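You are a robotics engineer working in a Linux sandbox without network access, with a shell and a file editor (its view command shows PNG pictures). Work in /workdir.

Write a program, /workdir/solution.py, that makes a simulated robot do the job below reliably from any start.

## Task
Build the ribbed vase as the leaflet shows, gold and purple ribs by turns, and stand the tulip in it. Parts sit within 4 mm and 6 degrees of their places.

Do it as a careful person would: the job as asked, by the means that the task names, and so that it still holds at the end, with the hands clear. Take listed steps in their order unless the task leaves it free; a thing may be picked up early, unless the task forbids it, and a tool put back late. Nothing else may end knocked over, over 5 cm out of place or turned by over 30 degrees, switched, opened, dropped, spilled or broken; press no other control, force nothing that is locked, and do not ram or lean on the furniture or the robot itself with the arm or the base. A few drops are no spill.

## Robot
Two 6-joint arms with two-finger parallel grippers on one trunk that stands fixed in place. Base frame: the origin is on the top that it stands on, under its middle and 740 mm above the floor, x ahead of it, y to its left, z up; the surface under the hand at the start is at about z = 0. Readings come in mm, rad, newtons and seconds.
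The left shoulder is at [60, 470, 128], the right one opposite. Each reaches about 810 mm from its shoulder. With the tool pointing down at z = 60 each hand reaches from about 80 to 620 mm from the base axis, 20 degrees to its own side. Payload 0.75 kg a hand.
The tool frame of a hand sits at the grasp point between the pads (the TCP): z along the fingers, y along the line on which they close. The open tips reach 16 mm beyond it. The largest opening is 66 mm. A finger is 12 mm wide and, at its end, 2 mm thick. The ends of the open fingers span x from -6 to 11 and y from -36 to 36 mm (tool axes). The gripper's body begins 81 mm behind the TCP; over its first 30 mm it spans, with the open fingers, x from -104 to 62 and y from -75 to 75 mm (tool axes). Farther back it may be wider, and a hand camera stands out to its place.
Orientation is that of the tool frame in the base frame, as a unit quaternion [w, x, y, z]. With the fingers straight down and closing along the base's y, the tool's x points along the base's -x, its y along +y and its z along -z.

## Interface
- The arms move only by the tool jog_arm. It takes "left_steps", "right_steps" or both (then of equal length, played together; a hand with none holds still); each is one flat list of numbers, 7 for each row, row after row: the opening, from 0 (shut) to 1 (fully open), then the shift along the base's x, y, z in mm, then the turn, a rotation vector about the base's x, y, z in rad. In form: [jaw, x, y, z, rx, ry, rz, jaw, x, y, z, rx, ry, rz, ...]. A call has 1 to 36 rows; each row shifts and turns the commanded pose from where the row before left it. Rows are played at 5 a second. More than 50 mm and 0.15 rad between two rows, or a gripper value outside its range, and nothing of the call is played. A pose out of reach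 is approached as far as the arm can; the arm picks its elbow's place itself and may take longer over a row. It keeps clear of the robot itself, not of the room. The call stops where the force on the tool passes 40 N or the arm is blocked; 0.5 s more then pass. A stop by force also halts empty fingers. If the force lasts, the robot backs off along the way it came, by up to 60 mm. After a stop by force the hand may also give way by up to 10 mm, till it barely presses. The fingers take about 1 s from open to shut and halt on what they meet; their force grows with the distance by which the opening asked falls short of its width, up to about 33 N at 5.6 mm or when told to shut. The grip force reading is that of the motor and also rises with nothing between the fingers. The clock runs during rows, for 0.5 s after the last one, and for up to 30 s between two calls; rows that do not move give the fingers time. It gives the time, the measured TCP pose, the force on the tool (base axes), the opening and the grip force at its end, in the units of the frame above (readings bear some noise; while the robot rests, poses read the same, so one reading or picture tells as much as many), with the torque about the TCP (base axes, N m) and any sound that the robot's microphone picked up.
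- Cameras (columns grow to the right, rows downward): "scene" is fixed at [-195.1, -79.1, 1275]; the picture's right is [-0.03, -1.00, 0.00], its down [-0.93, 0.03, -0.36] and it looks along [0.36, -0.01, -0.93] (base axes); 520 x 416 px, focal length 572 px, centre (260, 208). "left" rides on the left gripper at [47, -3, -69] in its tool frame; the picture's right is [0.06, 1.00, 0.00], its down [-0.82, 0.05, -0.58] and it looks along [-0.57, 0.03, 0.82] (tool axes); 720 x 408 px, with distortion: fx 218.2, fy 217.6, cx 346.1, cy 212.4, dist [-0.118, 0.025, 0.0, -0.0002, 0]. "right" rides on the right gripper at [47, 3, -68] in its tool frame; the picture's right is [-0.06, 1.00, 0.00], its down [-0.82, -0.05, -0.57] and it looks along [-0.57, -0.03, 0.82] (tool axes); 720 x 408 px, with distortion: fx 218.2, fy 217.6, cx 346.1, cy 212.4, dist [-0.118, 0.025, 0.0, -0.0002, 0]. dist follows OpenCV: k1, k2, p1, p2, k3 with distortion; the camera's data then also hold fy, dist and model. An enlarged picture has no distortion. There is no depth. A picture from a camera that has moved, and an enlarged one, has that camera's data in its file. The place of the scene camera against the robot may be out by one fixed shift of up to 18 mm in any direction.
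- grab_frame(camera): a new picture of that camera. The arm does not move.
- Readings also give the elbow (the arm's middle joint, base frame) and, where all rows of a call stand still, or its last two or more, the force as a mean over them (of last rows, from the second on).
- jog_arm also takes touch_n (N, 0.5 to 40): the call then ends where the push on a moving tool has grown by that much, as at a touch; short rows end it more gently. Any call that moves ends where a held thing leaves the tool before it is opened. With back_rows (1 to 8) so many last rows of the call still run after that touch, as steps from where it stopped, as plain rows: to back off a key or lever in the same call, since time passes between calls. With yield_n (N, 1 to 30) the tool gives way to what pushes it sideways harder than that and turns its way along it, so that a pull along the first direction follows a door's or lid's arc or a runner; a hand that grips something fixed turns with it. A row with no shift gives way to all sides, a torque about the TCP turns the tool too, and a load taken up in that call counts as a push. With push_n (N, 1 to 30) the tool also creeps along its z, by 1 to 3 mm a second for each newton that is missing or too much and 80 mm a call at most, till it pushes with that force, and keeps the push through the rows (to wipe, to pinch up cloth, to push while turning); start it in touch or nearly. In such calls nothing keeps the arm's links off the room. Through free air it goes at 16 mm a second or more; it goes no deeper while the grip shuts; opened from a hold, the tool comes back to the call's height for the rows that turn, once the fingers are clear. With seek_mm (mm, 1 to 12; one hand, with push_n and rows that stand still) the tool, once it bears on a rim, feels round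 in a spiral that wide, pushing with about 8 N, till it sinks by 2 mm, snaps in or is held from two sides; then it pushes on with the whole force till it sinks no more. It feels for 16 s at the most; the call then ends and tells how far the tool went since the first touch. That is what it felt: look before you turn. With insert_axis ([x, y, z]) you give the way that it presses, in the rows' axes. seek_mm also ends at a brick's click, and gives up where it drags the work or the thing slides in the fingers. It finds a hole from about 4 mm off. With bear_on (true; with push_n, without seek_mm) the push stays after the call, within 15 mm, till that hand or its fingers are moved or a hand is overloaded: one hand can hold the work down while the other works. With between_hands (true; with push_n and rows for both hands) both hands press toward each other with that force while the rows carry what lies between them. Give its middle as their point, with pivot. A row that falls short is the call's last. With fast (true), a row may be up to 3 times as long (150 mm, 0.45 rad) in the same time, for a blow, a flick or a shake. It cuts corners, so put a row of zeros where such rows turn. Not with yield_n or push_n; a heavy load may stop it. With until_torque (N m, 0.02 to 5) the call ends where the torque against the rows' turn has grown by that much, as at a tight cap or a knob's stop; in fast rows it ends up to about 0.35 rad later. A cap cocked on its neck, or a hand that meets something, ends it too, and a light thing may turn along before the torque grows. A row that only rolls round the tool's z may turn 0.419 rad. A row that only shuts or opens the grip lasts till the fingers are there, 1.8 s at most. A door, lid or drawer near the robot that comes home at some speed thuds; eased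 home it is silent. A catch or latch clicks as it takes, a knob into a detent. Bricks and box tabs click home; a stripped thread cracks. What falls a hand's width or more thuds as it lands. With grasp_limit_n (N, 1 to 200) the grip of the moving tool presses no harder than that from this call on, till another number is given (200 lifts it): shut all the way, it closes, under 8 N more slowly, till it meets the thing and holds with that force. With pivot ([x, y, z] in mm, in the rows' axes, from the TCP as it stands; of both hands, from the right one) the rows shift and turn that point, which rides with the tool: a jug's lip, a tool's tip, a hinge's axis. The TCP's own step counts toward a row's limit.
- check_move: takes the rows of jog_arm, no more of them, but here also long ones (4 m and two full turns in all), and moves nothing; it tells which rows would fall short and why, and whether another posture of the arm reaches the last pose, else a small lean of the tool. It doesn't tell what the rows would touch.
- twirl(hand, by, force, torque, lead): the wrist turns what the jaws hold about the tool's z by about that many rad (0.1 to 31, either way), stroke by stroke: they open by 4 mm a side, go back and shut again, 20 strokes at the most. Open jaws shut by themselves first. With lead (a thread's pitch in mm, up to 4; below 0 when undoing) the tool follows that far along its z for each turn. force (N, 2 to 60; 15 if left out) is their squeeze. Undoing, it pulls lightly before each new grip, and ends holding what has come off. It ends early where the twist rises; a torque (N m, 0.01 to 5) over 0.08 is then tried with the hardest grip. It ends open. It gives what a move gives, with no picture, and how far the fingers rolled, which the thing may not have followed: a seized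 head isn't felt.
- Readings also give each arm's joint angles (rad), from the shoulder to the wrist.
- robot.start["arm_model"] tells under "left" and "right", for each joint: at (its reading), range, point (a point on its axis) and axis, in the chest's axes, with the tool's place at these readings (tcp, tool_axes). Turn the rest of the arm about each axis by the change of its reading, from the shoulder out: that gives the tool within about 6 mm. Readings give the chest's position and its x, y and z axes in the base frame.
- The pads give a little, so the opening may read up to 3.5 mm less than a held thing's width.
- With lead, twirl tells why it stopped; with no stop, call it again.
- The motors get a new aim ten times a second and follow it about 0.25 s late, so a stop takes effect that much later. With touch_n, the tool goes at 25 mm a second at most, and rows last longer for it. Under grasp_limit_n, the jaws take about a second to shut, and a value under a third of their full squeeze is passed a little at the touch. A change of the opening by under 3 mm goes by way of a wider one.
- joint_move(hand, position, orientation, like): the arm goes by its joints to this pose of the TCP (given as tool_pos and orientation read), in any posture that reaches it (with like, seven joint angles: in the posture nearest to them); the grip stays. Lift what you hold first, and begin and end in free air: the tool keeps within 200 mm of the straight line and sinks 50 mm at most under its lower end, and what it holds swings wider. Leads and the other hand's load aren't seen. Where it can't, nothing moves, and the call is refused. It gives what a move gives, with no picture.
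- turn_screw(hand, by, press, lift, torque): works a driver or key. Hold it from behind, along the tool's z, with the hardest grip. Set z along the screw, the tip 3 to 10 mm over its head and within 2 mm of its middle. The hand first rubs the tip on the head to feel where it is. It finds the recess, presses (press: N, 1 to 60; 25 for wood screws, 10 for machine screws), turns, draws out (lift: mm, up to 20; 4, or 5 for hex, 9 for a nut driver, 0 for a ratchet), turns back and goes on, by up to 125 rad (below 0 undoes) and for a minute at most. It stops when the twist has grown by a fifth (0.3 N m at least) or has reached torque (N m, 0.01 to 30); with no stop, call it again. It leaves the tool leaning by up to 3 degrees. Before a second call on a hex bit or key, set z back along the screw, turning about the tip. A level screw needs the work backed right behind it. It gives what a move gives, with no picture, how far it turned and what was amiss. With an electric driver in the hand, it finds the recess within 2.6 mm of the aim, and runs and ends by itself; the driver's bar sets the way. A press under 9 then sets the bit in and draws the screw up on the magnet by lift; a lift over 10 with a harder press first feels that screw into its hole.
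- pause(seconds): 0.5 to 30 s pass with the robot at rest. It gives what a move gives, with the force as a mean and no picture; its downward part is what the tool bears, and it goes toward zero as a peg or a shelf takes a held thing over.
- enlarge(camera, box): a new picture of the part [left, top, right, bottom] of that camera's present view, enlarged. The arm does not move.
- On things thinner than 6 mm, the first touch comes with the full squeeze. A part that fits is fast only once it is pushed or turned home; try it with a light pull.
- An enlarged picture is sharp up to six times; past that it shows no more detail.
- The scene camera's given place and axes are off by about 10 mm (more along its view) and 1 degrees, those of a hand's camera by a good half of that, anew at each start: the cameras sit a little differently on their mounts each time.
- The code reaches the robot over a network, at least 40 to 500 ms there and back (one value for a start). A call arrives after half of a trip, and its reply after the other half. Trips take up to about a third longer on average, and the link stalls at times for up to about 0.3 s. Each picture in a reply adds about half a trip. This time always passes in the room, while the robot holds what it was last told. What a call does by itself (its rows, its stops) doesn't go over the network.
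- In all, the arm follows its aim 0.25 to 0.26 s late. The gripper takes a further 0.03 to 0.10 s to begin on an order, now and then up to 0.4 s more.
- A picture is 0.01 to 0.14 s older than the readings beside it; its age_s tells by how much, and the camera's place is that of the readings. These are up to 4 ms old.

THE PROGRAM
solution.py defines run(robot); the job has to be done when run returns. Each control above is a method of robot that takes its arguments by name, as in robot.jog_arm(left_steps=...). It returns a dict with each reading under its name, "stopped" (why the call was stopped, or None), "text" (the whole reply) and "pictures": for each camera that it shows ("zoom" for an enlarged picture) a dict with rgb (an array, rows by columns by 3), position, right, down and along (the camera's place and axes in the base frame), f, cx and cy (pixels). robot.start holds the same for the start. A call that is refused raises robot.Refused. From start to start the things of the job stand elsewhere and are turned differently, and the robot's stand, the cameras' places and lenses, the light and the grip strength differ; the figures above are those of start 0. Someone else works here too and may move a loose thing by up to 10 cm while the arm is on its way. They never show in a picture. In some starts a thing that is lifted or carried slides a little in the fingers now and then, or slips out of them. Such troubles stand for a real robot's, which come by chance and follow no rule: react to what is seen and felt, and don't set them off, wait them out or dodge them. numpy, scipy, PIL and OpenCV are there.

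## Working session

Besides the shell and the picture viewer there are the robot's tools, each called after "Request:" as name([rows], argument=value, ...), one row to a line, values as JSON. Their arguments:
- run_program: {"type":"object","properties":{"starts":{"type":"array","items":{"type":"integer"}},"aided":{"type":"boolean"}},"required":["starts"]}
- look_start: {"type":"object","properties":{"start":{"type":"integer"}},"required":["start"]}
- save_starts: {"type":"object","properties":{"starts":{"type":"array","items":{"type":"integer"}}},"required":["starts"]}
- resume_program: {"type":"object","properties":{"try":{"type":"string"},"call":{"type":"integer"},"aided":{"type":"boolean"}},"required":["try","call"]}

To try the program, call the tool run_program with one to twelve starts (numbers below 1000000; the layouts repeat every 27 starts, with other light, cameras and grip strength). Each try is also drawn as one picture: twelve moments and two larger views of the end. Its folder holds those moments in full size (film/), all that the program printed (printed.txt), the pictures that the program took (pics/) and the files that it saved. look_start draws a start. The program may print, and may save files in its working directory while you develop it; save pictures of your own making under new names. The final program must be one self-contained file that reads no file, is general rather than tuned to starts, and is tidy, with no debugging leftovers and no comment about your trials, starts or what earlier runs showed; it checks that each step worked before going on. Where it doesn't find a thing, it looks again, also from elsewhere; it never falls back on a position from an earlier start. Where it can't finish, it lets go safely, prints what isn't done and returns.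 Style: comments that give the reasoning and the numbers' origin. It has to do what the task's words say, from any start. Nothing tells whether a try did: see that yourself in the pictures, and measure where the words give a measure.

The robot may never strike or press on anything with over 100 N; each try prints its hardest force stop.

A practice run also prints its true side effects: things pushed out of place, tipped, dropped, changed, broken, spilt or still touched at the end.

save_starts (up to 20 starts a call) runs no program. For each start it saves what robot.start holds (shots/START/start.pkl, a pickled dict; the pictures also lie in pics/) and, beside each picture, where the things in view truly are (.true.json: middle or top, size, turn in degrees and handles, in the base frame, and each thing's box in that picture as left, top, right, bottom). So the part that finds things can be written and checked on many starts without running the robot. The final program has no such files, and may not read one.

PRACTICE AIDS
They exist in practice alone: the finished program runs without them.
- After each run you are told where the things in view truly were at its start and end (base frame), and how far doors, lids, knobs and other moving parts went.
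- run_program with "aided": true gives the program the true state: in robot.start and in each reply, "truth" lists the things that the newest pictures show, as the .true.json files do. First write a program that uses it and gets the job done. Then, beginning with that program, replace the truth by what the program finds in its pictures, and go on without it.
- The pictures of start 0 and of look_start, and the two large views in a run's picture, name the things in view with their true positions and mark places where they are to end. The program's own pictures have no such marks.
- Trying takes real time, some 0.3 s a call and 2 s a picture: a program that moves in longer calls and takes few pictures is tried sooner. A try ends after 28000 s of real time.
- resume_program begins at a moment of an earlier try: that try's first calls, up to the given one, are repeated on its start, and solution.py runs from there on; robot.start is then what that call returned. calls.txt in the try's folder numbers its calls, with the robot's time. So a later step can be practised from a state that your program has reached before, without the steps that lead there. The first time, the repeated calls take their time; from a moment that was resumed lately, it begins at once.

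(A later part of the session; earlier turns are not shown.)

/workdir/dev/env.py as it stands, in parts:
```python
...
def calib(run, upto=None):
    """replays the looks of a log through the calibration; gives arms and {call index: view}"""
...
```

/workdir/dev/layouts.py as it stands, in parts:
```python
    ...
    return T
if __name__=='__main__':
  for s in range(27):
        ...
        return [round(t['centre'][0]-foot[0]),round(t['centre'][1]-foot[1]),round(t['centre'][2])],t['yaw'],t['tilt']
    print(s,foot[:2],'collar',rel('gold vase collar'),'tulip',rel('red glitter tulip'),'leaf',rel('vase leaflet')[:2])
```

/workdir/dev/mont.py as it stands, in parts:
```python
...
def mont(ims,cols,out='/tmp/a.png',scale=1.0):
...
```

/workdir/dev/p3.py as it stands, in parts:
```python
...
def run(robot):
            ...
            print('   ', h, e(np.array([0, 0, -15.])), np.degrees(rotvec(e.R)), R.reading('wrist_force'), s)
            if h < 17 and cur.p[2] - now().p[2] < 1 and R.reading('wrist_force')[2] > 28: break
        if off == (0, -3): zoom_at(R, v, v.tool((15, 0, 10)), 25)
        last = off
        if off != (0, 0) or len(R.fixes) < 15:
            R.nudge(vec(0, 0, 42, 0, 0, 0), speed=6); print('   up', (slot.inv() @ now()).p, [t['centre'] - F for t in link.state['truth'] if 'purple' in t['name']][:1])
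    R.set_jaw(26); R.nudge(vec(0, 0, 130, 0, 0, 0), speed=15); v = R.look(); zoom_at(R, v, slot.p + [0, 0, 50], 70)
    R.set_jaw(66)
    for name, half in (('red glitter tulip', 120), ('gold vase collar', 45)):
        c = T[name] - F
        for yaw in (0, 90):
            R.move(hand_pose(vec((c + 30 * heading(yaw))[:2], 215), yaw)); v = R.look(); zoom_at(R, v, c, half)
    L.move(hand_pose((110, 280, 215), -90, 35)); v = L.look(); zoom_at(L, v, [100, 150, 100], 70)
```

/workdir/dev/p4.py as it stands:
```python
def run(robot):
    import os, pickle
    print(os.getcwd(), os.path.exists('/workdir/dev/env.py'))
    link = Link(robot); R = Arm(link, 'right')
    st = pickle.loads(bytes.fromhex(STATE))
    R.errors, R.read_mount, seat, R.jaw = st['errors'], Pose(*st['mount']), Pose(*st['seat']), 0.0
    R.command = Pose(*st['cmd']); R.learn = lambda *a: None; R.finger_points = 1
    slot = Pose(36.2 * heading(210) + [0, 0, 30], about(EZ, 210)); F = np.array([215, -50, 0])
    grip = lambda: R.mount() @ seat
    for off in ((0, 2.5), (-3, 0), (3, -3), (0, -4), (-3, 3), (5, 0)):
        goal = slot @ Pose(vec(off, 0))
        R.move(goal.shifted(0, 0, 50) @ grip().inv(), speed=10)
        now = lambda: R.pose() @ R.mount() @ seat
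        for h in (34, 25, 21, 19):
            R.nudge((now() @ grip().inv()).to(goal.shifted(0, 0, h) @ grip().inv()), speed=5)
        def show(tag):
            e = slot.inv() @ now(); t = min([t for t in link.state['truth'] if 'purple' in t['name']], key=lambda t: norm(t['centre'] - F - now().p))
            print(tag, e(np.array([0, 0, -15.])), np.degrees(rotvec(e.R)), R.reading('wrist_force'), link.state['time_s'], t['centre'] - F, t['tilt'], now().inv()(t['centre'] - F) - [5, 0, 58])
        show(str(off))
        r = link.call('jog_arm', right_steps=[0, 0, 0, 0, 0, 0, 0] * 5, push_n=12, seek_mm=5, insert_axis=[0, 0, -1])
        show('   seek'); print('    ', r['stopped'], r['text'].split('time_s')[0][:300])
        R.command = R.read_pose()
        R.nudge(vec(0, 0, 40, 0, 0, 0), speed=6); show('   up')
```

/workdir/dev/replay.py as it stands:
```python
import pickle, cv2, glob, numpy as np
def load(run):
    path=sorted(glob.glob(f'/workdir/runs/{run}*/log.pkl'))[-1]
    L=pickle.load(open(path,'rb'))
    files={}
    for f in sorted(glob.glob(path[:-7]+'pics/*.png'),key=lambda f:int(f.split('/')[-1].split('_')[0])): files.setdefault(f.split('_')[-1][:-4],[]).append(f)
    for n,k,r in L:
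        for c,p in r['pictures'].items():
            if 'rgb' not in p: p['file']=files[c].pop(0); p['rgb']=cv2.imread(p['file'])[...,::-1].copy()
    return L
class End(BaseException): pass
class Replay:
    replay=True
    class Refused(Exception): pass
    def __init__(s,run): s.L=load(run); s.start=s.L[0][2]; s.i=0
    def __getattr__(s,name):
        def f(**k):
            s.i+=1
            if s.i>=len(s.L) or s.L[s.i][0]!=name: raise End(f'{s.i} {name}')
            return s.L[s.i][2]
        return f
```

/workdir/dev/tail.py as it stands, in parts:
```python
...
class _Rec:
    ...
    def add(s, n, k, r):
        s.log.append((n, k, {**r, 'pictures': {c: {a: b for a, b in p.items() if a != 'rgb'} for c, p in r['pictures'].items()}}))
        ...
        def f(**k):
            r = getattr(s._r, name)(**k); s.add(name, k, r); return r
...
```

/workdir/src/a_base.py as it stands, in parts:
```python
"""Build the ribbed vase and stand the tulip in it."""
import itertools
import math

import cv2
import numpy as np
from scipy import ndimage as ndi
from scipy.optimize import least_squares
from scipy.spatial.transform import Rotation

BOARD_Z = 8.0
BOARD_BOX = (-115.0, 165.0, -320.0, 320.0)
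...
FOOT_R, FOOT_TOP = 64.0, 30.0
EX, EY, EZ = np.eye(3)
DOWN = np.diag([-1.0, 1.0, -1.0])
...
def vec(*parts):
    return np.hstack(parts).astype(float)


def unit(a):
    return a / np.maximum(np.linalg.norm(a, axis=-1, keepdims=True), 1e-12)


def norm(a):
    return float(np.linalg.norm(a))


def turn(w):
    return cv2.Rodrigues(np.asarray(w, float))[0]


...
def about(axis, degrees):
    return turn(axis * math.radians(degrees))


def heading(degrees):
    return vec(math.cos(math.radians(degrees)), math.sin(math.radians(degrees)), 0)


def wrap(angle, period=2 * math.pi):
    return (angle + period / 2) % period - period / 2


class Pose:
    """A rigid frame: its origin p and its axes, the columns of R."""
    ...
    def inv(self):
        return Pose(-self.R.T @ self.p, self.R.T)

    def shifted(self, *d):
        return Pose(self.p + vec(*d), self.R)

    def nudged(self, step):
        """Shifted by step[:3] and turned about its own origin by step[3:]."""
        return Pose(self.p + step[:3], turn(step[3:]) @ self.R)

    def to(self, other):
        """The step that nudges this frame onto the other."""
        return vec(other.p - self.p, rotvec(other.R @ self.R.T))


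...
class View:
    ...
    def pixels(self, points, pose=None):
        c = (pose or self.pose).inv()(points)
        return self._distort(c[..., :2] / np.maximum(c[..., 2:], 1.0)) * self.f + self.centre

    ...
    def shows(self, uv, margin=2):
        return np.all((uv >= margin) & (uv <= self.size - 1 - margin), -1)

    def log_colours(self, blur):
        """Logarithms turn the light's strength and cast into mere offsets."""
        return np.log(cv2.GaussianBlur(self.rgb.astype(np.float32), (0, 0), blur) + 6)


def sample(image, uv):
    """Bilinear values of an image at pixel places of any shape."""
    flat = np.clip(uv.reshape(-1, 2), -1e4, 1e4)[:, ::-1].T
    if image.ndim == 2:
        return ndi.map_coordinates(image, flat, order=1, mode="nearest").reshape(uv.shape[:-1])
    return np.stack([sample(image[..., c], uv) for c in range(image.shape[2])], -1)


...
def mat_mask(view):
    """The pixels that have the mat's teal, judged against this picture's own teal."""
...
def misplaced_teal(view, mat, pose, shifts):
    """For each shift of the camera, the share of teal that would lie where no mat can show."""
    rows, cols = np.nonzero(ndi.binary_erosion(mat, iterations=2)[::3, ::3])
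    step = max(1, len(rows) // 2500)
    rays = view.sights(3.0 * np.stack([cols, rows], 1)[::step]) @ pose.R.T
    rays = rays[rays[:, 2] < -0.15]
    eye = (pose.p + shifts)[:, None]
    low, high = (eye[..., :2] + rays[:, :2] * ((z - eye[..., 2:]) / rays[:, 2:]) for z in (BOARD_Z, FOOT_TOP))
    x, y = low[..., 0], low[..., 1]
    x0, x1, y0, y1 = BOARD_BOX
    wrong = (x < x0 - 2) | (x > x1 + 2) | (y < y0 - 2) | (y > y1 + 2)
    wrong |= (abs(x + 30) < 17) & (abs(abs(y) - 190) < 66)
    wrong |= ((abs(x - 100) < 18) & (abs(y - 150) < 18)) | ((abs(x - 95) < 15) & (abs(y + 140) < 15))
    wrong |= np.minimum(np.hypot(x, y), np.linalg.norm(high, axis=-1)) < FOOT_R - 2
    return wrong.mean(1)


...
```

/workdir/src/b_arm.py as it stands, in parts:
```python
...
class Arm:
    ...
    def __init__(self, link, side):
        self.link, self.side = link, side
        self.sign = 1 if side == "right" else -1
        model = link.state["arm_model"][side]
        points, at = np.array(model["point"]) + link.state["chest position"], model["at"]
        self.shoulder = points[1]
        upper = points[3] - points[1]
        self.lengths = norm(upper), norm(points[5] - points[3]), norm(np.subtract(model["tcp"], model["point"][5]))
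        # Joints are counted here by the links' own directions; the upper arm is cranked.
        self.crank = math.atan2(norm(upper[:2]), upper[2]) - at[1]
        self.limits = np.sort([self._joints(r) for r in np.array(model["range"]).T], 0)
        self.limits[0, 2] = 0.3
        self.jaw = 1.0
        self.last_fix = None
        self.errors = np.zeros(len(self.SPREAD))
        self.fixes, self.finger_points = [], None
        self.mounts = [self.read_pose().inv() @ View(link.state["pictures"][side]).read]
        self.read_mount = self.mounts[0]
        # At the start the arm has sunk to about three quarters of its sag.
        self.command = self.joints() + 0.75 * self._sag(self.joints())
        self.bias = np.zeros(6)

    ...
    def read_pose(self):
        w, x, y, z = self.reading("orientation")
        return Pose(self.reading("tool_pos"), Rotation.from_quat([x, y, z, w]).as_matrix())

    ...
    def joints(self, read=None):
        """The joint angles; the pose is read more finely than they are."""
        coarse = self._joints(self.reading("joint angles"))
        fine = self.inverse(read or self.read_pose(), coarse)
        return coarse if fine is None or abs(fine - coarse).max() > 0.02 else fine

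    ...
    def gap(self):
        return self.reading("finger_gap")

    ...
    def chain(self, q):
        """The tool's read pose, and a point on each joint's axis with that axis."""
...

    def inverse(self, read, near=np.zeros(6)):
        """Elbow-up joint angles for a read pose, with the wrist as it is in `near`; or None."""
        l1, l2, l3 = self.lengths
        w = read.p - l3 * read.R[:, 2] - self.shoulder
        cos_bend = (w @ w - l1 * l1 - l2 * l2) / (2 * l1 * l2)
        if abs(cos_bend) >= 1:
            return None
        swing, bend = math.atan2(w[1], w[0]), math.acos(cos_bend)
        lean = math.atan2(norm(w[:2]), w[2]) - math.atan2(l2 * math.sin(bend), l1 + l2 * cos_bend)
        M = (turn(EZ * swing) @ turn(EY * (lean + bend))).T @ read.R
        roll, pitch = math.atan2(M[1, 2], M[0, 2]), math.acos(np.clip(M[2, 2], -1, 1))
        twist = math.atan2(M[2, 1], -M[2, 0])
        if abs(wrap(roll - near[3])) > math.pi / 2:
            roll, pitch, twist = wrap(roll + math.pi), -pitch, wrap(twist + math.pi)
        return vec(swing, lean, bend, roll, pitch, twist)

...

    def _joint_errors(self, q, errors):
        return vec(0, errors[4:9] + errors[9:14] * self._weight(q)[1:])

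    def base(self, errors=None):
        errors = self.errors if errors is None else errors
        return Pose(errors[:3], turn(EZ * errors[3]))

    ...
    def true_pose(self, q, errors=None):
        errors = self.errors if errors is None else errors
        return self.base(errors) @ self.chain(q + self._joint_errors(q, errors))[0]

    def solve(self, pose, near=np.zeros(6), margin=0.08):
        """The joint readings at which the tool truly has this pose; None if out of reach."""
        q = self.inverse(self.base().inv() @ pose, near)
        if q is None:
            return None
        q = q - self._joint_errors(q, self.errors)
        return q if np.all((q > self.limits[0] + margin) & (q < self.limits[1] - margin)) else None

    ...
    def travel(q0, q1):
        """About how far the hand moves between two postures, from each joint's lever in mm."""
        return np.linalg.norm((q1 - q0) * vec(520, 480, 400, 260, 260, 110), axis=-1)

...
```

View /tmp/a.png

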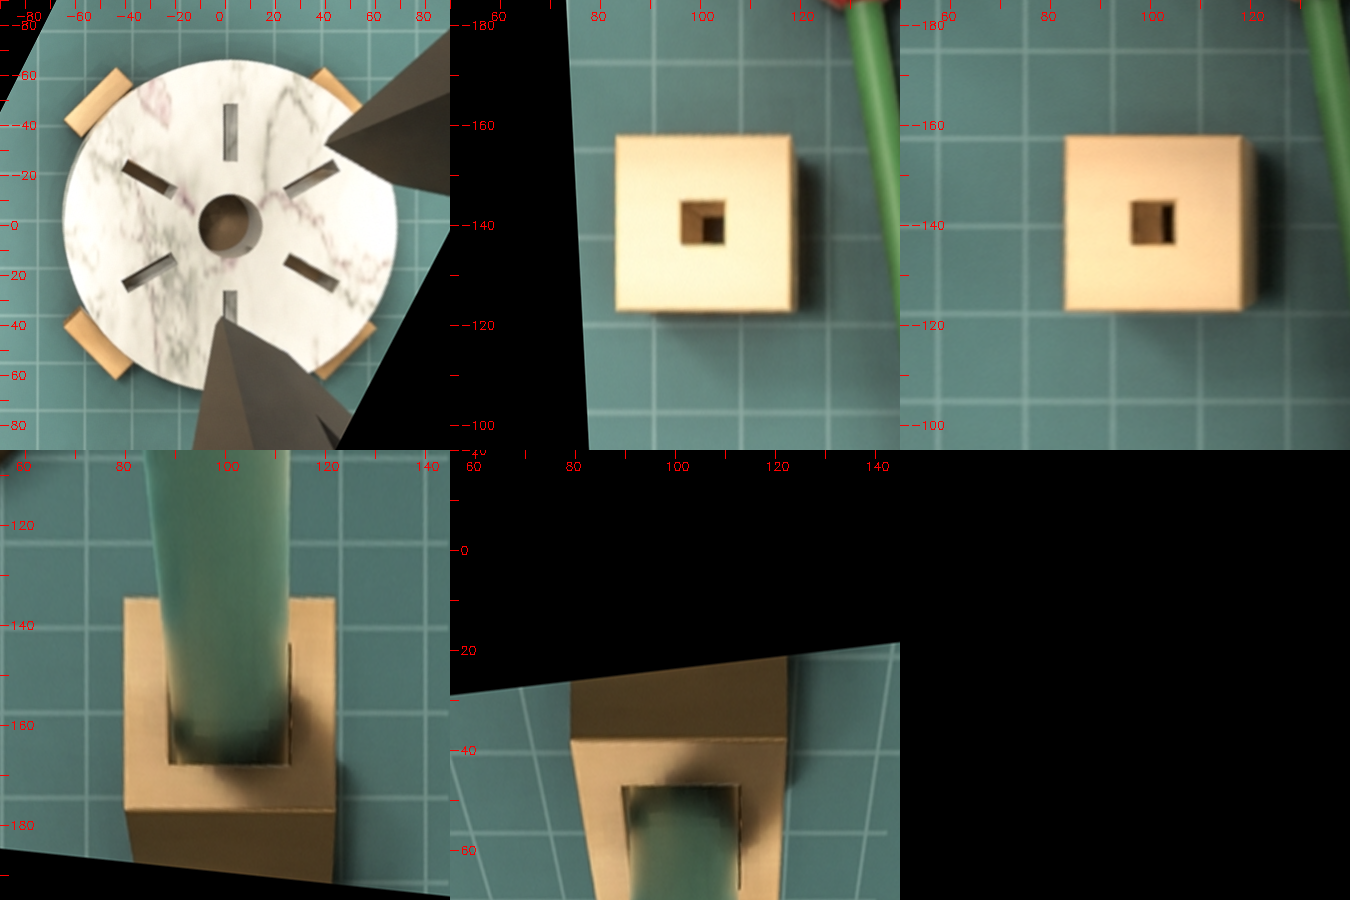

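```bash
cd /workdir; python3 - <<'EOF'
s=open('src/a_base.py').read()
s=s.replace('''import itertools
import math

import cv2
import numpy as np
from scipy import ndimage as ndi
from scipy.optimize import least_squares
from scipy.spatial.transform import Rotation
''','''import functools
import itertools
import math
from collections import namedtuple

import cv2
import numpy as np
from scipy import ndimage as ndi
from scipy.sparse.csgraph import dijkstra
from scipy.spatial import ConvexHull
from scipy.spatial.transform import Rotation
''')
s=s.replace("(abs(x - 95) < 15) & (abs(y + 140) < 15)","(abs(x - 100) < 15) & (abs(y + 140) < 15)")
open('src/a_base.py','w').write(s)
s=open('src/b_arm.py').read()
s=s.replace('''    def inverse(self, read, near=np.zeros(6)):
        """Elbow-up joint angles for a read pose, with the wrist as it is in `near`; or None."""''','''    def inverse(self, read):
        """Joint angles for a read pose, with the elbow up and the wrist bent as at the start; or None."""''')
s=s.replace('''        roll, pitch = math.atan2(M[1, 2], M[0, 2]), math.acos(np.clip(M[2, 2], -1, 1))
        twist = math.atan2(M[2, 1], -M[2, 0])
        if abs(wrap(roll - near[3])) > math.pi / 2:
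            roll, pitch, twist = wrap(roll + math.pi), -pitch, wrap(twist + math.pi)
        return vec(swing, lean, bend, roll, pitch, twist)''','''        roll, pitch = math.atan2(M[1, 2], M[0, 2]), math.acos(min(max(M[2, 2], -1), 1))
        return np.array([swing, lean, bend, roll, pitch, math.atan2(M[2, 1], -M[2, 0])])''')
s=s.replace("self.inverse(read or self.read_pose(), coarse)","self.inverse(read or self.read_pose())")
s=s.replace("def solve(self, pose, near=np.zeros(6), margin=0.08):","def solve(self, pose, margin=0.1):").replace("self.inverse(self.base().inv() @ pose, near)","self.inverse(self.base().inv() @ pose)")
s=s.replace("        self.limits[0, 2] = 0.3\n","        # A nearly straight elbow or wrist makes small moves of the tool into wild ones of the joints.\n        self.limits[0, [2, 4]] = 0.3\n")
open('src/b_arm.py','w').write(s)
EOF
cat > src/c_world.py <<'EOF'


# ------------------------------------------------------------------ shapes

FAR = 40.0  # Gaps wider than this are all alike to the planner.


class Shape:
    """A solid made of convex pieces, each given by its corners."""

    def __init__(self, *pieces):
        self.pieces, planes, points = [], [], []
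        for piece in pieces:
            hull = ConvexHull(piece)
            self.pieces.append(hull.points[hull.vertices])
            planes.append(np.unique(np.round(hull.equations, 4), axis=0))
            creased = abs(hull.equations[hull.neighbors, :3] - hull.equations[:, None, :3]).max(2) > 0.01
            for face, k in zip(*np.nonzero(creased & (hull.neighbors > np.arange(len(creased))[:, None]))):
                a, b = hull.points[np.delete(hull.simplices[face], k)]
                points.append(np.linspace(a, b, int(norm(b - a) / 9) + 2))
        self.planes, self.starts = np.vstack(planes), np.cumsum([0] + [len(p) for p in planes[:-1]])
        self.corners, self.points = np.vstack(self.pieces), np.unique(np.round(np.vstack(points), 1), axis=0)
        self.low, self.high = self.corners.min(0), self.corners.max(0)
        self.centre, self.radius = (self.low + self.high) / 2, norm(self.high - self.low) / 2

    def distance(self, points):
        """The least distance of these points from the solid; below zero inside it."""
        points = points[np.all((points > self.low - FAR) & (points < self.high + FAR), 1)]
        heights = points @ self.planes[:, :3].T + self.planes[:, 3]
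        return np.maximum.reduceat(heights, self.starts, 1).min(initial=FAR)

    def covers(self, eye, points, grown=0.0, reach=1.0):
        """Which lines from the eye meet the solid within `reach` times the way to their points."""
        rate = (points - eye) @ self.planes[:, :3].T
        at = (grown - self.planes @ vec(eye, 1)) / np.where(abs(rate) < 1e-9, 1e-9, rate)
        enter = np.maximum.reduceat(np.where(rate <= -1e-9, at, 0), self.starts, 1)
        leave = np.minimum.reduceat(np.where(rate > -1e-9, at, reach), self.starts, 1)
        return np.any(np.maximum(enter, 0) < np.minimum(leave, reach), 1)


def box(xs, ys, zs):
    return np.array(list(itertools.product(xs, ys, zs)), float)


def plate(outline, half):
    return np.array([(x, y, z) for x, z in outline for y in (-half, half)], float)


def lathe(profile, sides=16, facets=None):
    """Corners of a turned piece, set a little out so that its mean radius is the given one."""
    grow = 1 + (math.pi / sides) ** 2 / 3
    return np.array([grow * r * heading(360 * k / sides) + z * EZ for r, z in profile for k in facets or range(sides)])


@functools.cache
def hand_shape(gap):
    """Fingers, rail, camera, drive block and motor in tool axes, as the other hand's camera measures them."""
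    sections = (((-1, 9), (0, 2), 15.5), ((-8, 12), (0, 8), 0), ((-17, 17), (2.5, 20), -20),
                ((-25, 25), (4, 26), -35), ((-28, 28), (6, 27), -50), ((-24, 24), (7, 27), -80))
    finger = np.vstack([box(xs, ys, [z]) for xs, ys, z in sections]) + EY * gap / 2
    return Shape(finger, finger * [1, -1, 1], box((-25, 19), (-75, 75), (-98, -80)),
                 box((19, 64), (-20, 20), (-100, -66)), box((-110, -25), (-25, 25), (-138, -93)),
                 box((-40, 25), (-28, 28), (-215, -98)))


FOREARM = Shape(box((-35, 35), (-35, 35), (-300, 15)))


class Thing:
    def __init__(self, shape, pose=Pose()):
        self.shape, self.pose = shape, pose

    def middle(self):
        return self.pose(self.shape.centre)

    def gap_to(self, others):
        """The clearance from the nearest of these: own edges against their faces, their corners against own."""
        least = FAR
        for other in others:
            seen = other.pose.inv() @ self.pose
            centre = seen(self.shape.centre)
            if norm(centre - np.clip(centre, other.shape.low, other.shape.high)) < self.shape.radius + least:
                least = min(least, other.shape.distance(seen(self.shape.points)),
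                            self.shape.distance(seen.inv()(other.shape.corners)))
        return least


def hidden(eye, points, things, grown=1.5):
    covered = np.zeros(len(points), bool)
    for thing in things:
        back = thing.pose.inv()
        covered |= thing.shape.covers(back(eye), back(points), grown)
    return covered


# --------------------------------------------------------------- the parts

# `tool` is the tool's pose in the part's frame; the gaps are those to come in with, of the part
# itself and to let go with; `cost` ranks the ways to hold a part.
Grasp = namedtuple("Grasp", "tool opening width release cost")

# `face` is what of the shape has the colour; `tip` goes in first; `spins` leave the part looking
# the same; `lying` are the ways it rests on a level surface; it may fall the last bit by `drops`.
Kind = namedtuple("Kind", "colour shape face tip spins lying grasps drops")


def pinches(spots, tilts, gaps, frame=np.eye(3)):
    """Grasps at (place, cost) spots; the fingers close along the frame's y and tilt about it."""
    return [Grasp(Pose(place, frame @ about(EY, tilt) @ DOWN @ about(EZ, flip)), *gaps, cost + tilt_cost)
            for place, cost in spots for tilt, tilt_cost in tilts for flip in (0, 180)]


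def make_kinds():
    """The kit's parts, measured in enlarged pictures against the mat's grid; z is up in the vase."""
    one, round_ = [Pose()], [Pose(R=about(EZ, a)) for a in range(0, 360, 15)]

    # A rib's origin is over the middle of its tab, with x toward its belly.
    body = plate([(-22.5, 0), (14.3, 0), (23.5, 16), (29.5, 32), (32.5, 51), (29.5, 69), (22.5, 85), (10.5, 99),
                  (-2.5, 112), (-22.5, 112)], 2.5)
    horn = plate([(-22.5, 111), (-13.5, 111), (-13.5, 125), (-17, 131), (-22.5, 131)], 2.5)
    tab = plate([(-11, 1), (11, 1), (11, -12), (9.5, -15), (-9.5, -15), (-11, -12)], 2.5)
    # Held low and right over the tab, a push on the tab does not turn it in the fingers.
    grasps = pinches([((x, 0, h), abs(x) / 4 + (h - 60) / 12) for x in (0, 6) for h in (60, 70, 80, 90)],
                     [(t, abs(t) / 25) for t in range(-45, 46, 15)], (26, 5.5, 17))
    # One that lies flat can only be taken across its width.
    for side in (90, -90):
        grasps += pinches([((5, -0.1 * side * back, 51 + 0.07 * back * 90), 6 + back) for back in (0.6, 0.9)],
                          [(35, 1), (45, 0), (55, 0)], (66, 55, 66), about(EZ, -side))
    flat = [Pose((0, 0, 3), about(EX, a)) for a in (90, -90)]
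    rib = Kind(None, Shape(body, horn, tab), Shape(body, horn), -15 * EZ, one, flat, grasps, [0])

    shape = Shape(lathe([(12, 0), (12, 158)]))
    grasps = pinches([((0, 0, 158 - d), 2 - d / 8) for d in (8, 12, 16)],
                     [(30, 0), (45, 0), (60, 0.5), (75, 1.5)], (46, 24, 34))
    tube = Kind("teal", shape, shape, 0 * EZ, round_, [Pose((0, 0, 12), about(EX, 90))], grasps, [0, 4, 8])

    # The fingertips reach 15.5 beyond the TCP and have to stay above the collar's lower face.
    shape = Shape(*(lathe(box((23.5, 29.5), (0, 13), [0])[:, :2], 24, (k, k + 1)) for k in range(24)))
    grasps = pinches([((0, 0, 17.5), 0), ((0, 0, 19.5), 2)], [(0, 0)], (66, 59, 66))
    grasps += pinches([((0, 0, 17.5), 0), ((0, 0, 19.5), 2)], [(20, 1.5)], (66, 59, 66))
    collar = Kind("yellow", shape, shape, 0 * EZ, round_, one, grasps, [0])

    head = lathe([(17 * math.sin(a), 199 - 23 * math.cos(a)) for a in np.radians(np.arange(15, 180, 25))], 12)
    shape = Shape(lathe([(4, 0), (4, 180)], 8), head)
    grasps = [g._replace(tool=g.tool @ Pose((0, 0, -back)), cost=g.cost + back / 4) for back in (1, 5, 9)
              for g in pinches([((0, 0, h), (164 - h) / 8) for h in (164, 156, 148)], [(70, 0.5), (90, 0)], (30, 8, 22))]
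    tulip = Kind("tulip", shape, shape, 0 * EZ, round_, [Pose((0, 0, 4), about(EX, 86.3))], grasps, [12, 20, 28, 36, 44])
    return rib._replace(colour="gold"), rib._replace(colour="purple"), tube, collar, tulip


GOLD, PURPLE, TUBE, COLLAR, TULIP = make_kinds()

# A place for a part: its pose there, the heights over it at which the part enters something
# narrow, and from where it sets out (in the place's own axes).
Seat = namedtuple("Seat", "pose entries gate")


class Part(Thing):
    def __init__(self, name, kind, seat=None):
        super().__init__(kind.shape, seat and seat.pose)
        self.name, self.kind, self.seat = name, kind, seat


def rack_seat(y):
    return Seat(Pose((-30, y, 26), about(EZ, 0 if abs(y) == 190 else 180)), [15], vec(0, 0, 32))


SLOT_RADIUS = 36.2
SLOT_ANGLES = range(30, 360, 60)
HOLDER = Seat(Pose((100, 150, BOARD_Z)), [30], vec(0, 0, 48))
FLOOR = [Thing(Shape(box((-500, 700), (-800, 800), (-20, 0)))), Thing(Shape(box(BOARD_BOX[:2], BOARD_BOX[2:], (0, BOARD_Z))))]
FIXTURES = [Thing(Shape(piece)) for piece in (
    box((-52, -8), (122, 258), (0, 26)), box((-52, -8), (-258, -122), (0, 26)),  # racks
    box((79, 121), (129, 171), (0, 38)), box((82, 118), (-158, -122), (0, 43)),  # the tube's and the tulip's holders
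    lathe([(FOOT_R, 0), (FOOT_R, FOOT_TOP)]))]
FIXTURES.append(Thing(Shape(*(box((64, 76), (-15, 15), (0, 22)) @ about(EZ, a) for a in (45, 135, 225, 315)))))
FOOT_HOLES = Shape(lathe([(12.4, -0.1), (12.4, 0)], 24),
                   *(box((24.95, 47.45), (-2.75, 2.75), (-0.1, 0)) @ about(EZ, a).T for a in SLOT_ANGLES))
# The leaflet leans back by 30 degrees from its lower edge; it is taken to be wider than the board.
LEAFLET = Shape(plate([(0, 0), (195, 0), (155, 268)], 380))
# The camera's pole and the arms' stands, in the base frame.
STANDS = Shape(lathe([(52, 0), (52, 25)]), lathe([(25, 0), (25, 1000)], 8),
               *(lathe([(108, 0), (108, 30), (75, 80)], 8) + (60, y, 0) for y in (470, -470)))


# ------------------------------------------------------------------- paths

def limb(arm, q, gap):
    """An arm's hand and forearm at these joint angles."""
    tool, points, axes = arm.chain(q + arm.joint_errors(q, arm.errors))
    fore = Pose(points[3], np.column_stack([np.cross(axes[2], axes[3]), axes[2], axes[3]]))
    return [Thing(hand_shape(round(gap)), arm.base() @ tool), Thing(FOREARM, arm.base() @ fore)]


def route(arm, goal, clearance, margin=14.0):
    """Corners of a short joint path to the goal that keeps its distance from everything; or None.

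    Random postures round the direct way are joined up, and only those legs are checked that
    the shortest way through them would use."""
    start, rng = arm.joints(), np.random.default_rng(0)
    nodes, ends = [start, goal], [(q, clearance(q) - 1.5) for q in (start, goal)]

    def spare(q):
        # Next to a tight start or goal, less than the margin has to do.
        return clearance(q) - min(margin, *(gap + 0.15 * arm.travel(q, end) for end, gap in ends))

    @functools.cache
    def is_free(i, j):
        length, done = arm.travel(nodes[i], nodes[j]), 3.0
        while done < length:
            room = spare(nodes[i] + (nodes[j] - nodes[i]) * done / length)
            if room < 0:
                return False
            done += max(4.0, 0.7 * room)
        return True

    blocked = set()
    for scatter in (0.5, 0.7, 1.0, 1.0, 1.4, 1.4, 2.0):
        while True:
            cost = arm.travel(np.array(nodes)[:, None], np.array(nodes)) + 30
            for i, j in blocked:
                cost[i, j] = cost[j, i] = 0
            before = dijkstra(cost, indices=1, return_predecessors=True)[1]
            if before[0] < 0:
                break
            way = [0]
            while way[-1] != 1:
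                way.append(int(before[way[-1]]))
            bad = next((leg for leg in zip(way, way[1:]) if not is_free(*sorted(leg))), None)
            if bad is None:
                return [nodes[i] for i in way[1:]]
            blocked.add(bad)
        for _ in range(30):
            q = start + np.clip(rng.uniform(-0.3, 1.3), 0, 1) * (goal - start)
            tool = arm.true_pose(q).nudged(scatter * vec(rng.normal(0, 45, 2), rng.uniform(-20, 130), rng.normal(0, 0.1, 3)))
            q = arm.solve(tool)
            if q is not None and spare(q) > 3:
                nodes.append(q)
    return None
EOF
sed -i 's/_joint_errors/joint_errors/g' src/b_arm.py
cat > src/d_see.py <<'EOF'


# ------------------------------------------------------------------ seeing

def ramp(value, zero, one):
    return np.clip((value - zero) / (one - zero), 0, 1)


def likeness(view, colour):
    """How much each pixel has a part's colour, from 0 to 1.

    Colours are taken against the mat's in the same camera, which cancels its cast and brightness."""
    g = view.log_colours(0.8) - view.teal
    red, blue, light = g[..., 0] - g[..., 1], g[..., 2] - g[..., 1], g[..., 1]
    if colour == "purple":
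        return ramp(red, 0.35, 0.6) * ramp(blue, 0.05, 0.3)
    if colour == "gold":
        return ramp(red, 0.3, 0.5) * ramp(blue, -0.42, -0.68) * ramp(light, 0.6, 0.3)
    if colour == "yellow":
        return ramp(red, 0.25, 0.42) * ramp(blue, -0.42, -0.62)
    if colour == "teal":
        return ramp(red, 0.33, 0.17) * ramp(light, -1.6, -1.1)
    if colour == "tulip":
        return np.maximum(ramp(red, 0.3, 0.1) * ramp(blue, -0.14, -0.32), ramp(red, 0.75, 1.0) * ramp(blue, -0.3, -0.12))
    if colour == "paper":
        return ramp(blue, -0.2, -0.06) * ramp(light, 0.2, 0.5)
    return ramp(light, np.percentile(light, 90) - 0.1, np.percentile(light, 90) - 0.5)


def outline(shape, eye, spacing=3.0):
    """Points on a shape's outline as seen from the eye, each with the direction out of it."""
    ahead = unit(shape.centre - eye)
    across = np.linalg.svd(ahead[None])[2][1:]
    points, outward = [], []
    for piece in shape.pieces:
        flat = (piece - eye) @ across.T / np.maximum((piece - eye) @ ahead, 1)[:, None]
        ring = piece[cv2.convexHull(1000 * flat.astype(np.float32), returnPoints=False)[:, 0]]
        edges = np.roll(ring, -1, 0) - ring
        normals = unit(np.cross(edges, ring - eye))
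        normals *= np.sign(((ring - piece.mean(0)) * normals).sum(1))[:, None]
        counts = np.round(np.linalg.norm(np.cross(edges, ahead), axis=1) / spacing + 0.2).astype(int)
        shares = np.hstack([(np.arange(n) + 0.5) / max(n, 1) for n in counts])
        points.append(np.repeat(ring, counts, 0) + np.repeat(edges, counts, 0) * shares[:, None])
        outward.append(np.repeat(normals, counts, 0))
    points, outward = np.vstack(points), np.vstack(outward)
    keep = ~shape.covers(eye, points + 0.8 * outward, reach=9.0)
    return points[keep], outward[keep]


def edges_near(view, like, pose, shape, reach):
    """The visible points of an outline, and for each how far out the picture's edge lies and how clear it is."""
    points, outward = outline(shape, pose.inv()(view.pose.p))
    points, outward = pose(points), outward @ pose.R.T
    keep = view.shows(view.pixels(points), 5) & ~hidden(view.pose.p, points, view.blockers)
    keep &= (points - view.pose.p) @ view.pose.R[:, 2] > 0.35 * np.linalg.norm(points - view.pose.p, axis=1)
    points, outward = points[keep], outward[keep]
    pixel = norm(pose(shape.centre) - view.pose.p) / view.f[0]
    step = max(0.5 * pixel, reach / 30)
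    width = max(2, round(max(1.5, 2 * pixel) / step))
    offsets = step * np.arange(-(n := round(reach / step) + width + 1), n + 1)
    sums = np.cumsum(sample(like, view.pixels(points[:, None] + offsets[:, None] * outward[:, None])), 1) / width
    drop = 2 * sums[:, width:-width] - sums[:, :-2 * width] - sums[:, 2 * width:]
    offsets = offsets[width:-width] + step / 2
    best = np.argmax((drop - 0.25 * (offsets / reach) ** 2)[:, 1:-1], 1) + 1
    left, top, right = (drop[np.arange(len(best)), best + k] for k in (-1, 0, 1))
    shift = np.clip(0.5 * (right - left) / np.maximum(2 * top - left - right, 1e-6), -1, 1)
    return points, outward, offsets[best] + step * shift, ramp(top, 0.15, 0.5), pixel


def fit(views, colour, shape, guess, spread, pivot=None):
    """The pose at which a shape's outline lies on the edges of its colour, and the share of it that does.

    `spread` says how far the guess may be out, in mm along and degrees about the board's axes."""
    spread = vec(spread[:3], np.radians(spread[3:]))
    pivot = shape.centre if pivot is None else pivot
    likes = [likeness(view, colour) for view in views]
    start = Pose(guess(pivot), guess.R)
    frame, offset = start, Pose(-pivot)
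    wide = min(2 * norm(spread[:3]) + norm(spread[3:]) * shape.radius, 14.0)
    for reach in np.maximum(wide * vec(1, 1, 0.7, 0.5, 0.3, 0.2, 0.1, 0), 2.0):
        found = [edges_near(view, like, frame @ offset, shape, reach) for view, like in zip(views, likes)]
        points, outward, miss, clear = (np.concatenate([f[k] for f in found]) for k in range(4))
        pixel = np.concatenate([np.full(len(f[0]), f[4]) for f in found])
        J = np.hstack([outward, np.cross(points - frame.p, outward)])
        step, drift = np.zeros(6), start.to(frame)
        for width in reach * vec(1, 0.5, 0.25):
            # Neighbouring points share their errors, so each counts as three times less sure than it is.
            Jw = J.T * clear / (9 * (0.06 + 0.1 * pixel ** 2)) / (1 + ((miss - J @ step) / (width + 0.5 * pixel)) ** 2) ** 2
            step = np.linalg.solve(Jw @ J + np.diag(spread ** -2), Jw @ miss - drift / spread ** 2)
        frame = frame.nudged(step)
    agree = (clear > 0.5) & (abs(miss - J @ step) < 0.8 + pixel)
    return frame @ offset, agree.sum() / max(len(agree), 40)


def lying_guesses(view, kind):
    """Poses on the table at which the part's shadow from above best matches its colour, best first."""
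    cell, span = 2.0, np.arange(-260.0, 261.0, 2.0)
    ground = np.stack(np.meshgrid(span, span, indexing="ij"), -1)
    ground = np.concatenate([ground + view.pose.p[:2], np.full_like(ground[..., :1], 14.0)], -1)
    uv = view.pixels(ground)
    like = sample(likeness(view, kind.colour), uv) * view.shows(uv)
    like[unit(ground - view.pose.p) @ view.pose.R[:, 2] < 0.4] = 0
    rows, cols = np.nonzero(like > 0.1)
    known = hidden(view.pose.p, ground[rows, cols], view.blockers, 2.0)
    like[rows[known], cols[known]] = 0
    half, guesses = int(kind.shape.radius / cell) + 6, []
    for lying, yaw in itertools.product(kind.lying, [0] if kind is COLLAR else range(0, 360, 6)):
        pose = Pose(R=about(EZ, yaw)) @ lying
        pose = pose.shifted(-pose(kind.shape.centre)[:2], 0)
        mask = np.zeros((2 * half + 1, 2 * half + 1), np.float32)
        for piece in kind.face.pieces:
            cv2.fillConvexPoly(mask, cv2.convexHull(np.round(pose(piece)[:, 1::-1] / cell + half).astype(np.int32)), 1)
        rim = cv2.dilate(mask, np.ones((9, 9))) - cv2.dilate(mask, np.ones((3, 3)))
        score = cv2.filter2D(like.astype(np.float32), -1, mask / mask.sum() - rim / rim.sum(), borderType=cv2.BORDER_CONSTANT)
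        spot = ground[np.unravel_index(np.argmax(score), score.shape)]
        on_mat = BOARD_BOX[0] < spot[0] < BOARD_BOX[1] and BOARD_BOX[2] < spot[1] < BOARD_BOX[3]
        guesses.append((score.max(), pose.shifted(spot[:2], BOARD_Z if on_mat else 2)))
    return [pose for score, pose in sorted(guesses, key=lambda g: -g[0])[:3] if score > 0.25]


def leaflet_pose(views):
    """Where the leaflet's lower edge runs: the line beyond the mat at which wood turns to paper."""
    xs, ys, slopes = np.arange(160.0, 260.0), np.arange(-100.0, 81.0, 6.0), np.radians(np.arange(-4.0, 4.1))
    ground = np.stack(np.broadcast_arrays(xs[:, None] - slopes[:, None, None] * ys, ys, 0.0), -1)
    paper = np.zeros(ground.shape[:2])
    for view in views:
        uv = view.pixels(ground)
        ahead = unit(ground - view.pose.p) @ view.pose.R[:, 2] > 0.4
        paper += (sample(likeness(view, "paper"), uv) * (view.shows(uv) & ahead).all(1, keepdims=True)).mean(2)
    rise = paper[:, 6:] - paper[:, :-6]
    k, i = np.unravel_index(np.argmax(rise), rise.shape)
    # Unseen, it is taken to stand as near as it can: at the mat's edge.
    return Pose((xs[i + 3], 0, 0), turn(EZ * slopes[k])) if rise.max() > 0.5 else Pose((BOARD_BOX[1], 0, 0))
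EOF
cat > /tmp/i.py <<'EOF'
exec(open('/workdir/dev/env.py').read())
def prep(run):
    L,A,V=calib(run)
    for h,a in A.items():
        vs=[v for v in V.values() if v.side==h][:6]
        teal=np.median(np.vstack([v.log_colours(1)[mat_mask(v)] for v in vs]),0)
        for v in V.values():
            if v.side==h: v.teal=teal; v.blockers=[t for s,b in A.items() for t in limb(b,v.q[s],v.gap[s])]
    return L,A,V
def draw(v,colour,shape,pose,reach=2):
    like=likeness(v,colour); im=np.ascontiguousarray(v.rgb[...,::-1]).copy()
    P,N,m,c,px=edges_near(v,like,pose,shape,reach)
    for uv,k in zip(v.pixels(P),c): cv2.circle(im,tuple(np.round(uv*8).astype(int)),10,(0,255,0) if k>.5 else (0,0,255),-1,cv2.LINE_AA,3)
    return np.hstack([im,np.dstack([(like*255).astype(np.uint8)]*3)])
if __name__=='__main__':
    t=time.time(); print(hand_shape(20).points.shape,[ (len(k.grasps),len(k.shape.points),len(k.shape.planes)) for k in (GOLD,TUBE,COLLAR,TULIP)])
    L,A,V=prep('011'); F=vec(215,-50,0); ims=[]
    print(A['left'].limits)
    T={t['name']:t for t in L[0][2]['truth']}
    print(leaflet_pose(list(V.values())[:12]).p, T['vase leaflet']['centre']-F)
    t=time.time(); p,s=fit([V[115]],'holes',FOOT_HOLES,Pose((0,0,30)),(1.5,1.5,.2,.1,.1,2)); print('foot',Pose().to(p)*[1,1,1,57,57,57],s,time.time()-t); ims.append(draw(V[115],'holes',FOOT_HOLES,p))
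    for kind,a,b,name in((TULIP,118,121,'red glitter tulip'),(COLLAR,124,127,'gold vase collar')):
        for i in (a,b): V[i].blockers+=[Thing(LEAFLET,Pose((199,0,0)))]
        t=time.time(); g=lying_guesses(V[a],kind); print(len(g),time.time()-t,g[0](kind.shape.centre))
        p,s=fit([V[a+1],V[b+1]],kind.colour,kind.face,g[0],(5,5,5,8,8,5)); print(name,p(kind.shape.centre),p.R[:,2]*100,s,T[name]['centre']-F,T[name]['tilt'],time.time()-t); ims.append(draw(V[a+1],kind.colour,kind.face,p))
    p,s=fit([V[131]],'teal',TUBE.face,HOLDER.pose,(1,1,.5,2,2,.1),0*EZ); print('tube',HOLDER.pose.to(p)*[1,1,1,57,57,57],s); ims.append(draw(V[131],'teal',TUBE.face,p))
    L,A,V=prep('010'); g=V[42].tool@Pose((8,0,66),np.diag([1,-1,-1.]))
    p,s=fit([V[45],V[46]],'purple',PURPLE.face,g,(4,1,4,1,5,1)); print('rib',g.to(p)*[1,1,1,57,57,57],s); ims+=[draw(V[i],'purple',PURPLE.face,p) for i in (45,46)]
    mont(ims,2,scale=.55)
EOF
python3 /tmp/i.py
```

```text
(646, 3) [(136, 122, 27), (24, 304, 18), (8, 144, 144), (36, 320, 84)]
[[-3.1 -1.6  0.3 -3.1  0.3 -3.1]
 [ 3.1  1.4  2.9  3.1  2.2  3.1]]
[204.   0.   0.] [295.   0. 133.]
foot [ 0.  0. 30.  0.  0.  0.] 0.0 0.057924509048461914Traceback (most recent call last):
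  File "/tmp/i.py", line 24, in <module>
    t=time.time(); g=lying_guesses(V[a],kind); print(len(g),time.time()-t,g[0](kind.shape.centre))
                                                                          ~^^^
IndexError: list index out of range
```

View /tmp/a.png

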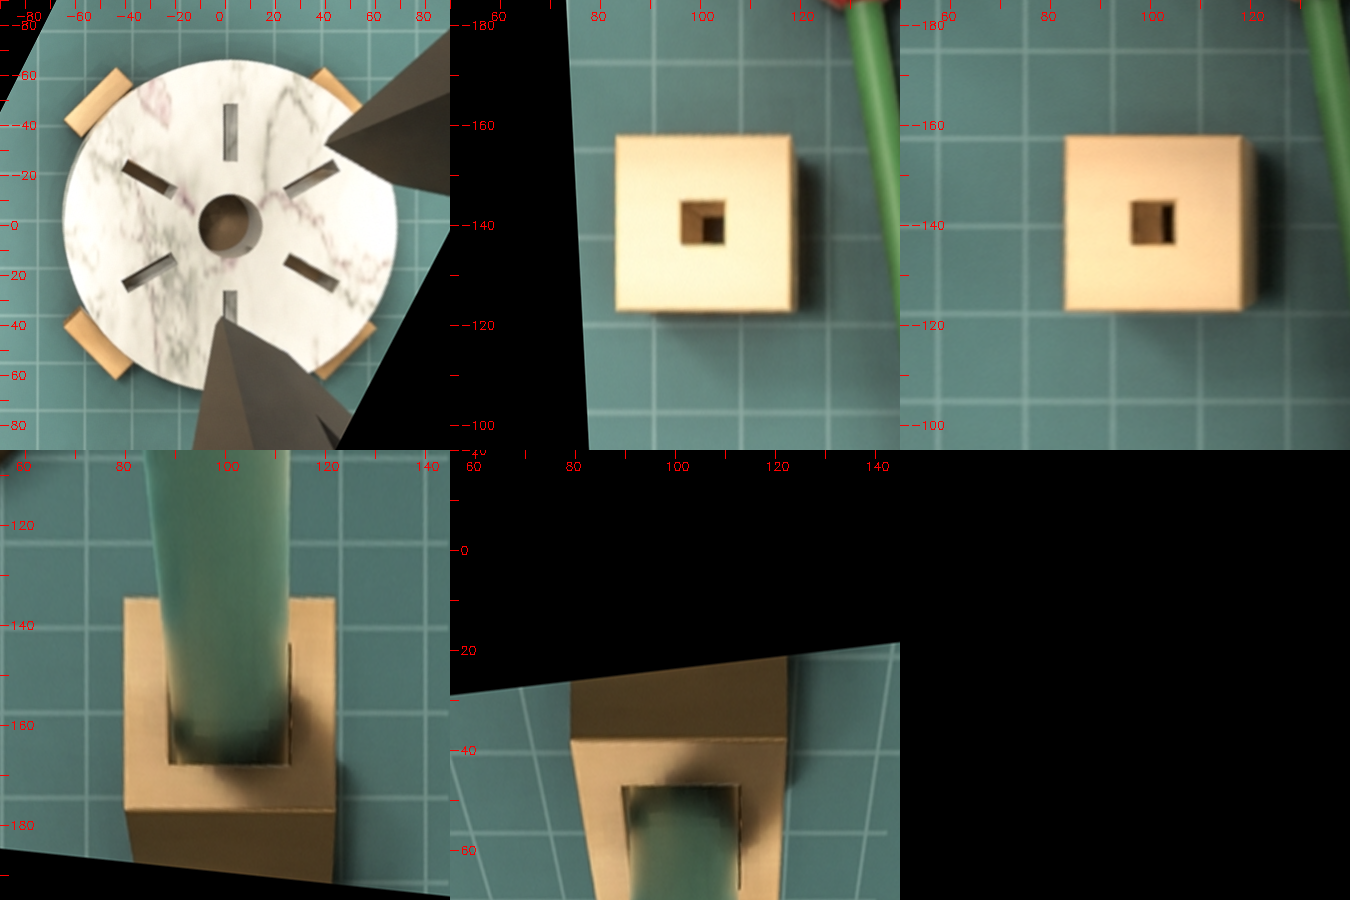

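```bash
cd /workdir; rm /tmp/a.png; python3 - <<'EOF'
s=open('src/c_world.py').read()
s=s.replace('''        return np.any(np.maximum(enter, 0) < np.minimum(leave, reach), 1)''','''        # A piece round the eye is the camera's own housing.
        return np.any((enter > 0) & (enter < np.minimum(leave, reach)), 1)''')
open('src/c_world.py','w').write(s)
EOF
python3 /tmp/i.py
```

```text
(646, 3) [(136, 122, 27), (24, 304, 18), (8, 144, 144), (36, 320, 84)]
[[-3.1 -1.6  0.3 -3.1  0.3 -3.1]
 [ 3.1  1.4  2.9  3.1  2.2  3.1]]
[204.   0.   0.] [295.   0. 133.]
foot [-0.7 -1.  30.   0.  -0.   0.1] 0.9836065573770492 0.06124401092529297
3 1.0894505977630615 [ 143.  -127.1   19.1]
red glitter tulip [ 143.7 -126.2   16.9] [-16.3 -98.7   1.1] 0.9459459459459459 [ 143. -121.   19.] 86 1.190138816833496
1 0.04123854637145996 [-119.2 -254.9    8.5]
gold vase collar [-119.8 -254.4   11.9] [-21.5  -0.2  97.7] 0.8411552346570397 [-119. -254.   14.] 15 0.2894413471221924
tube [-1.  -0.1  0.1  1.   0.5 -0. ] 0.2127659574468085
rib [17.3  0.2  3.1  0.  -0.7 -0. ] 1.0
```

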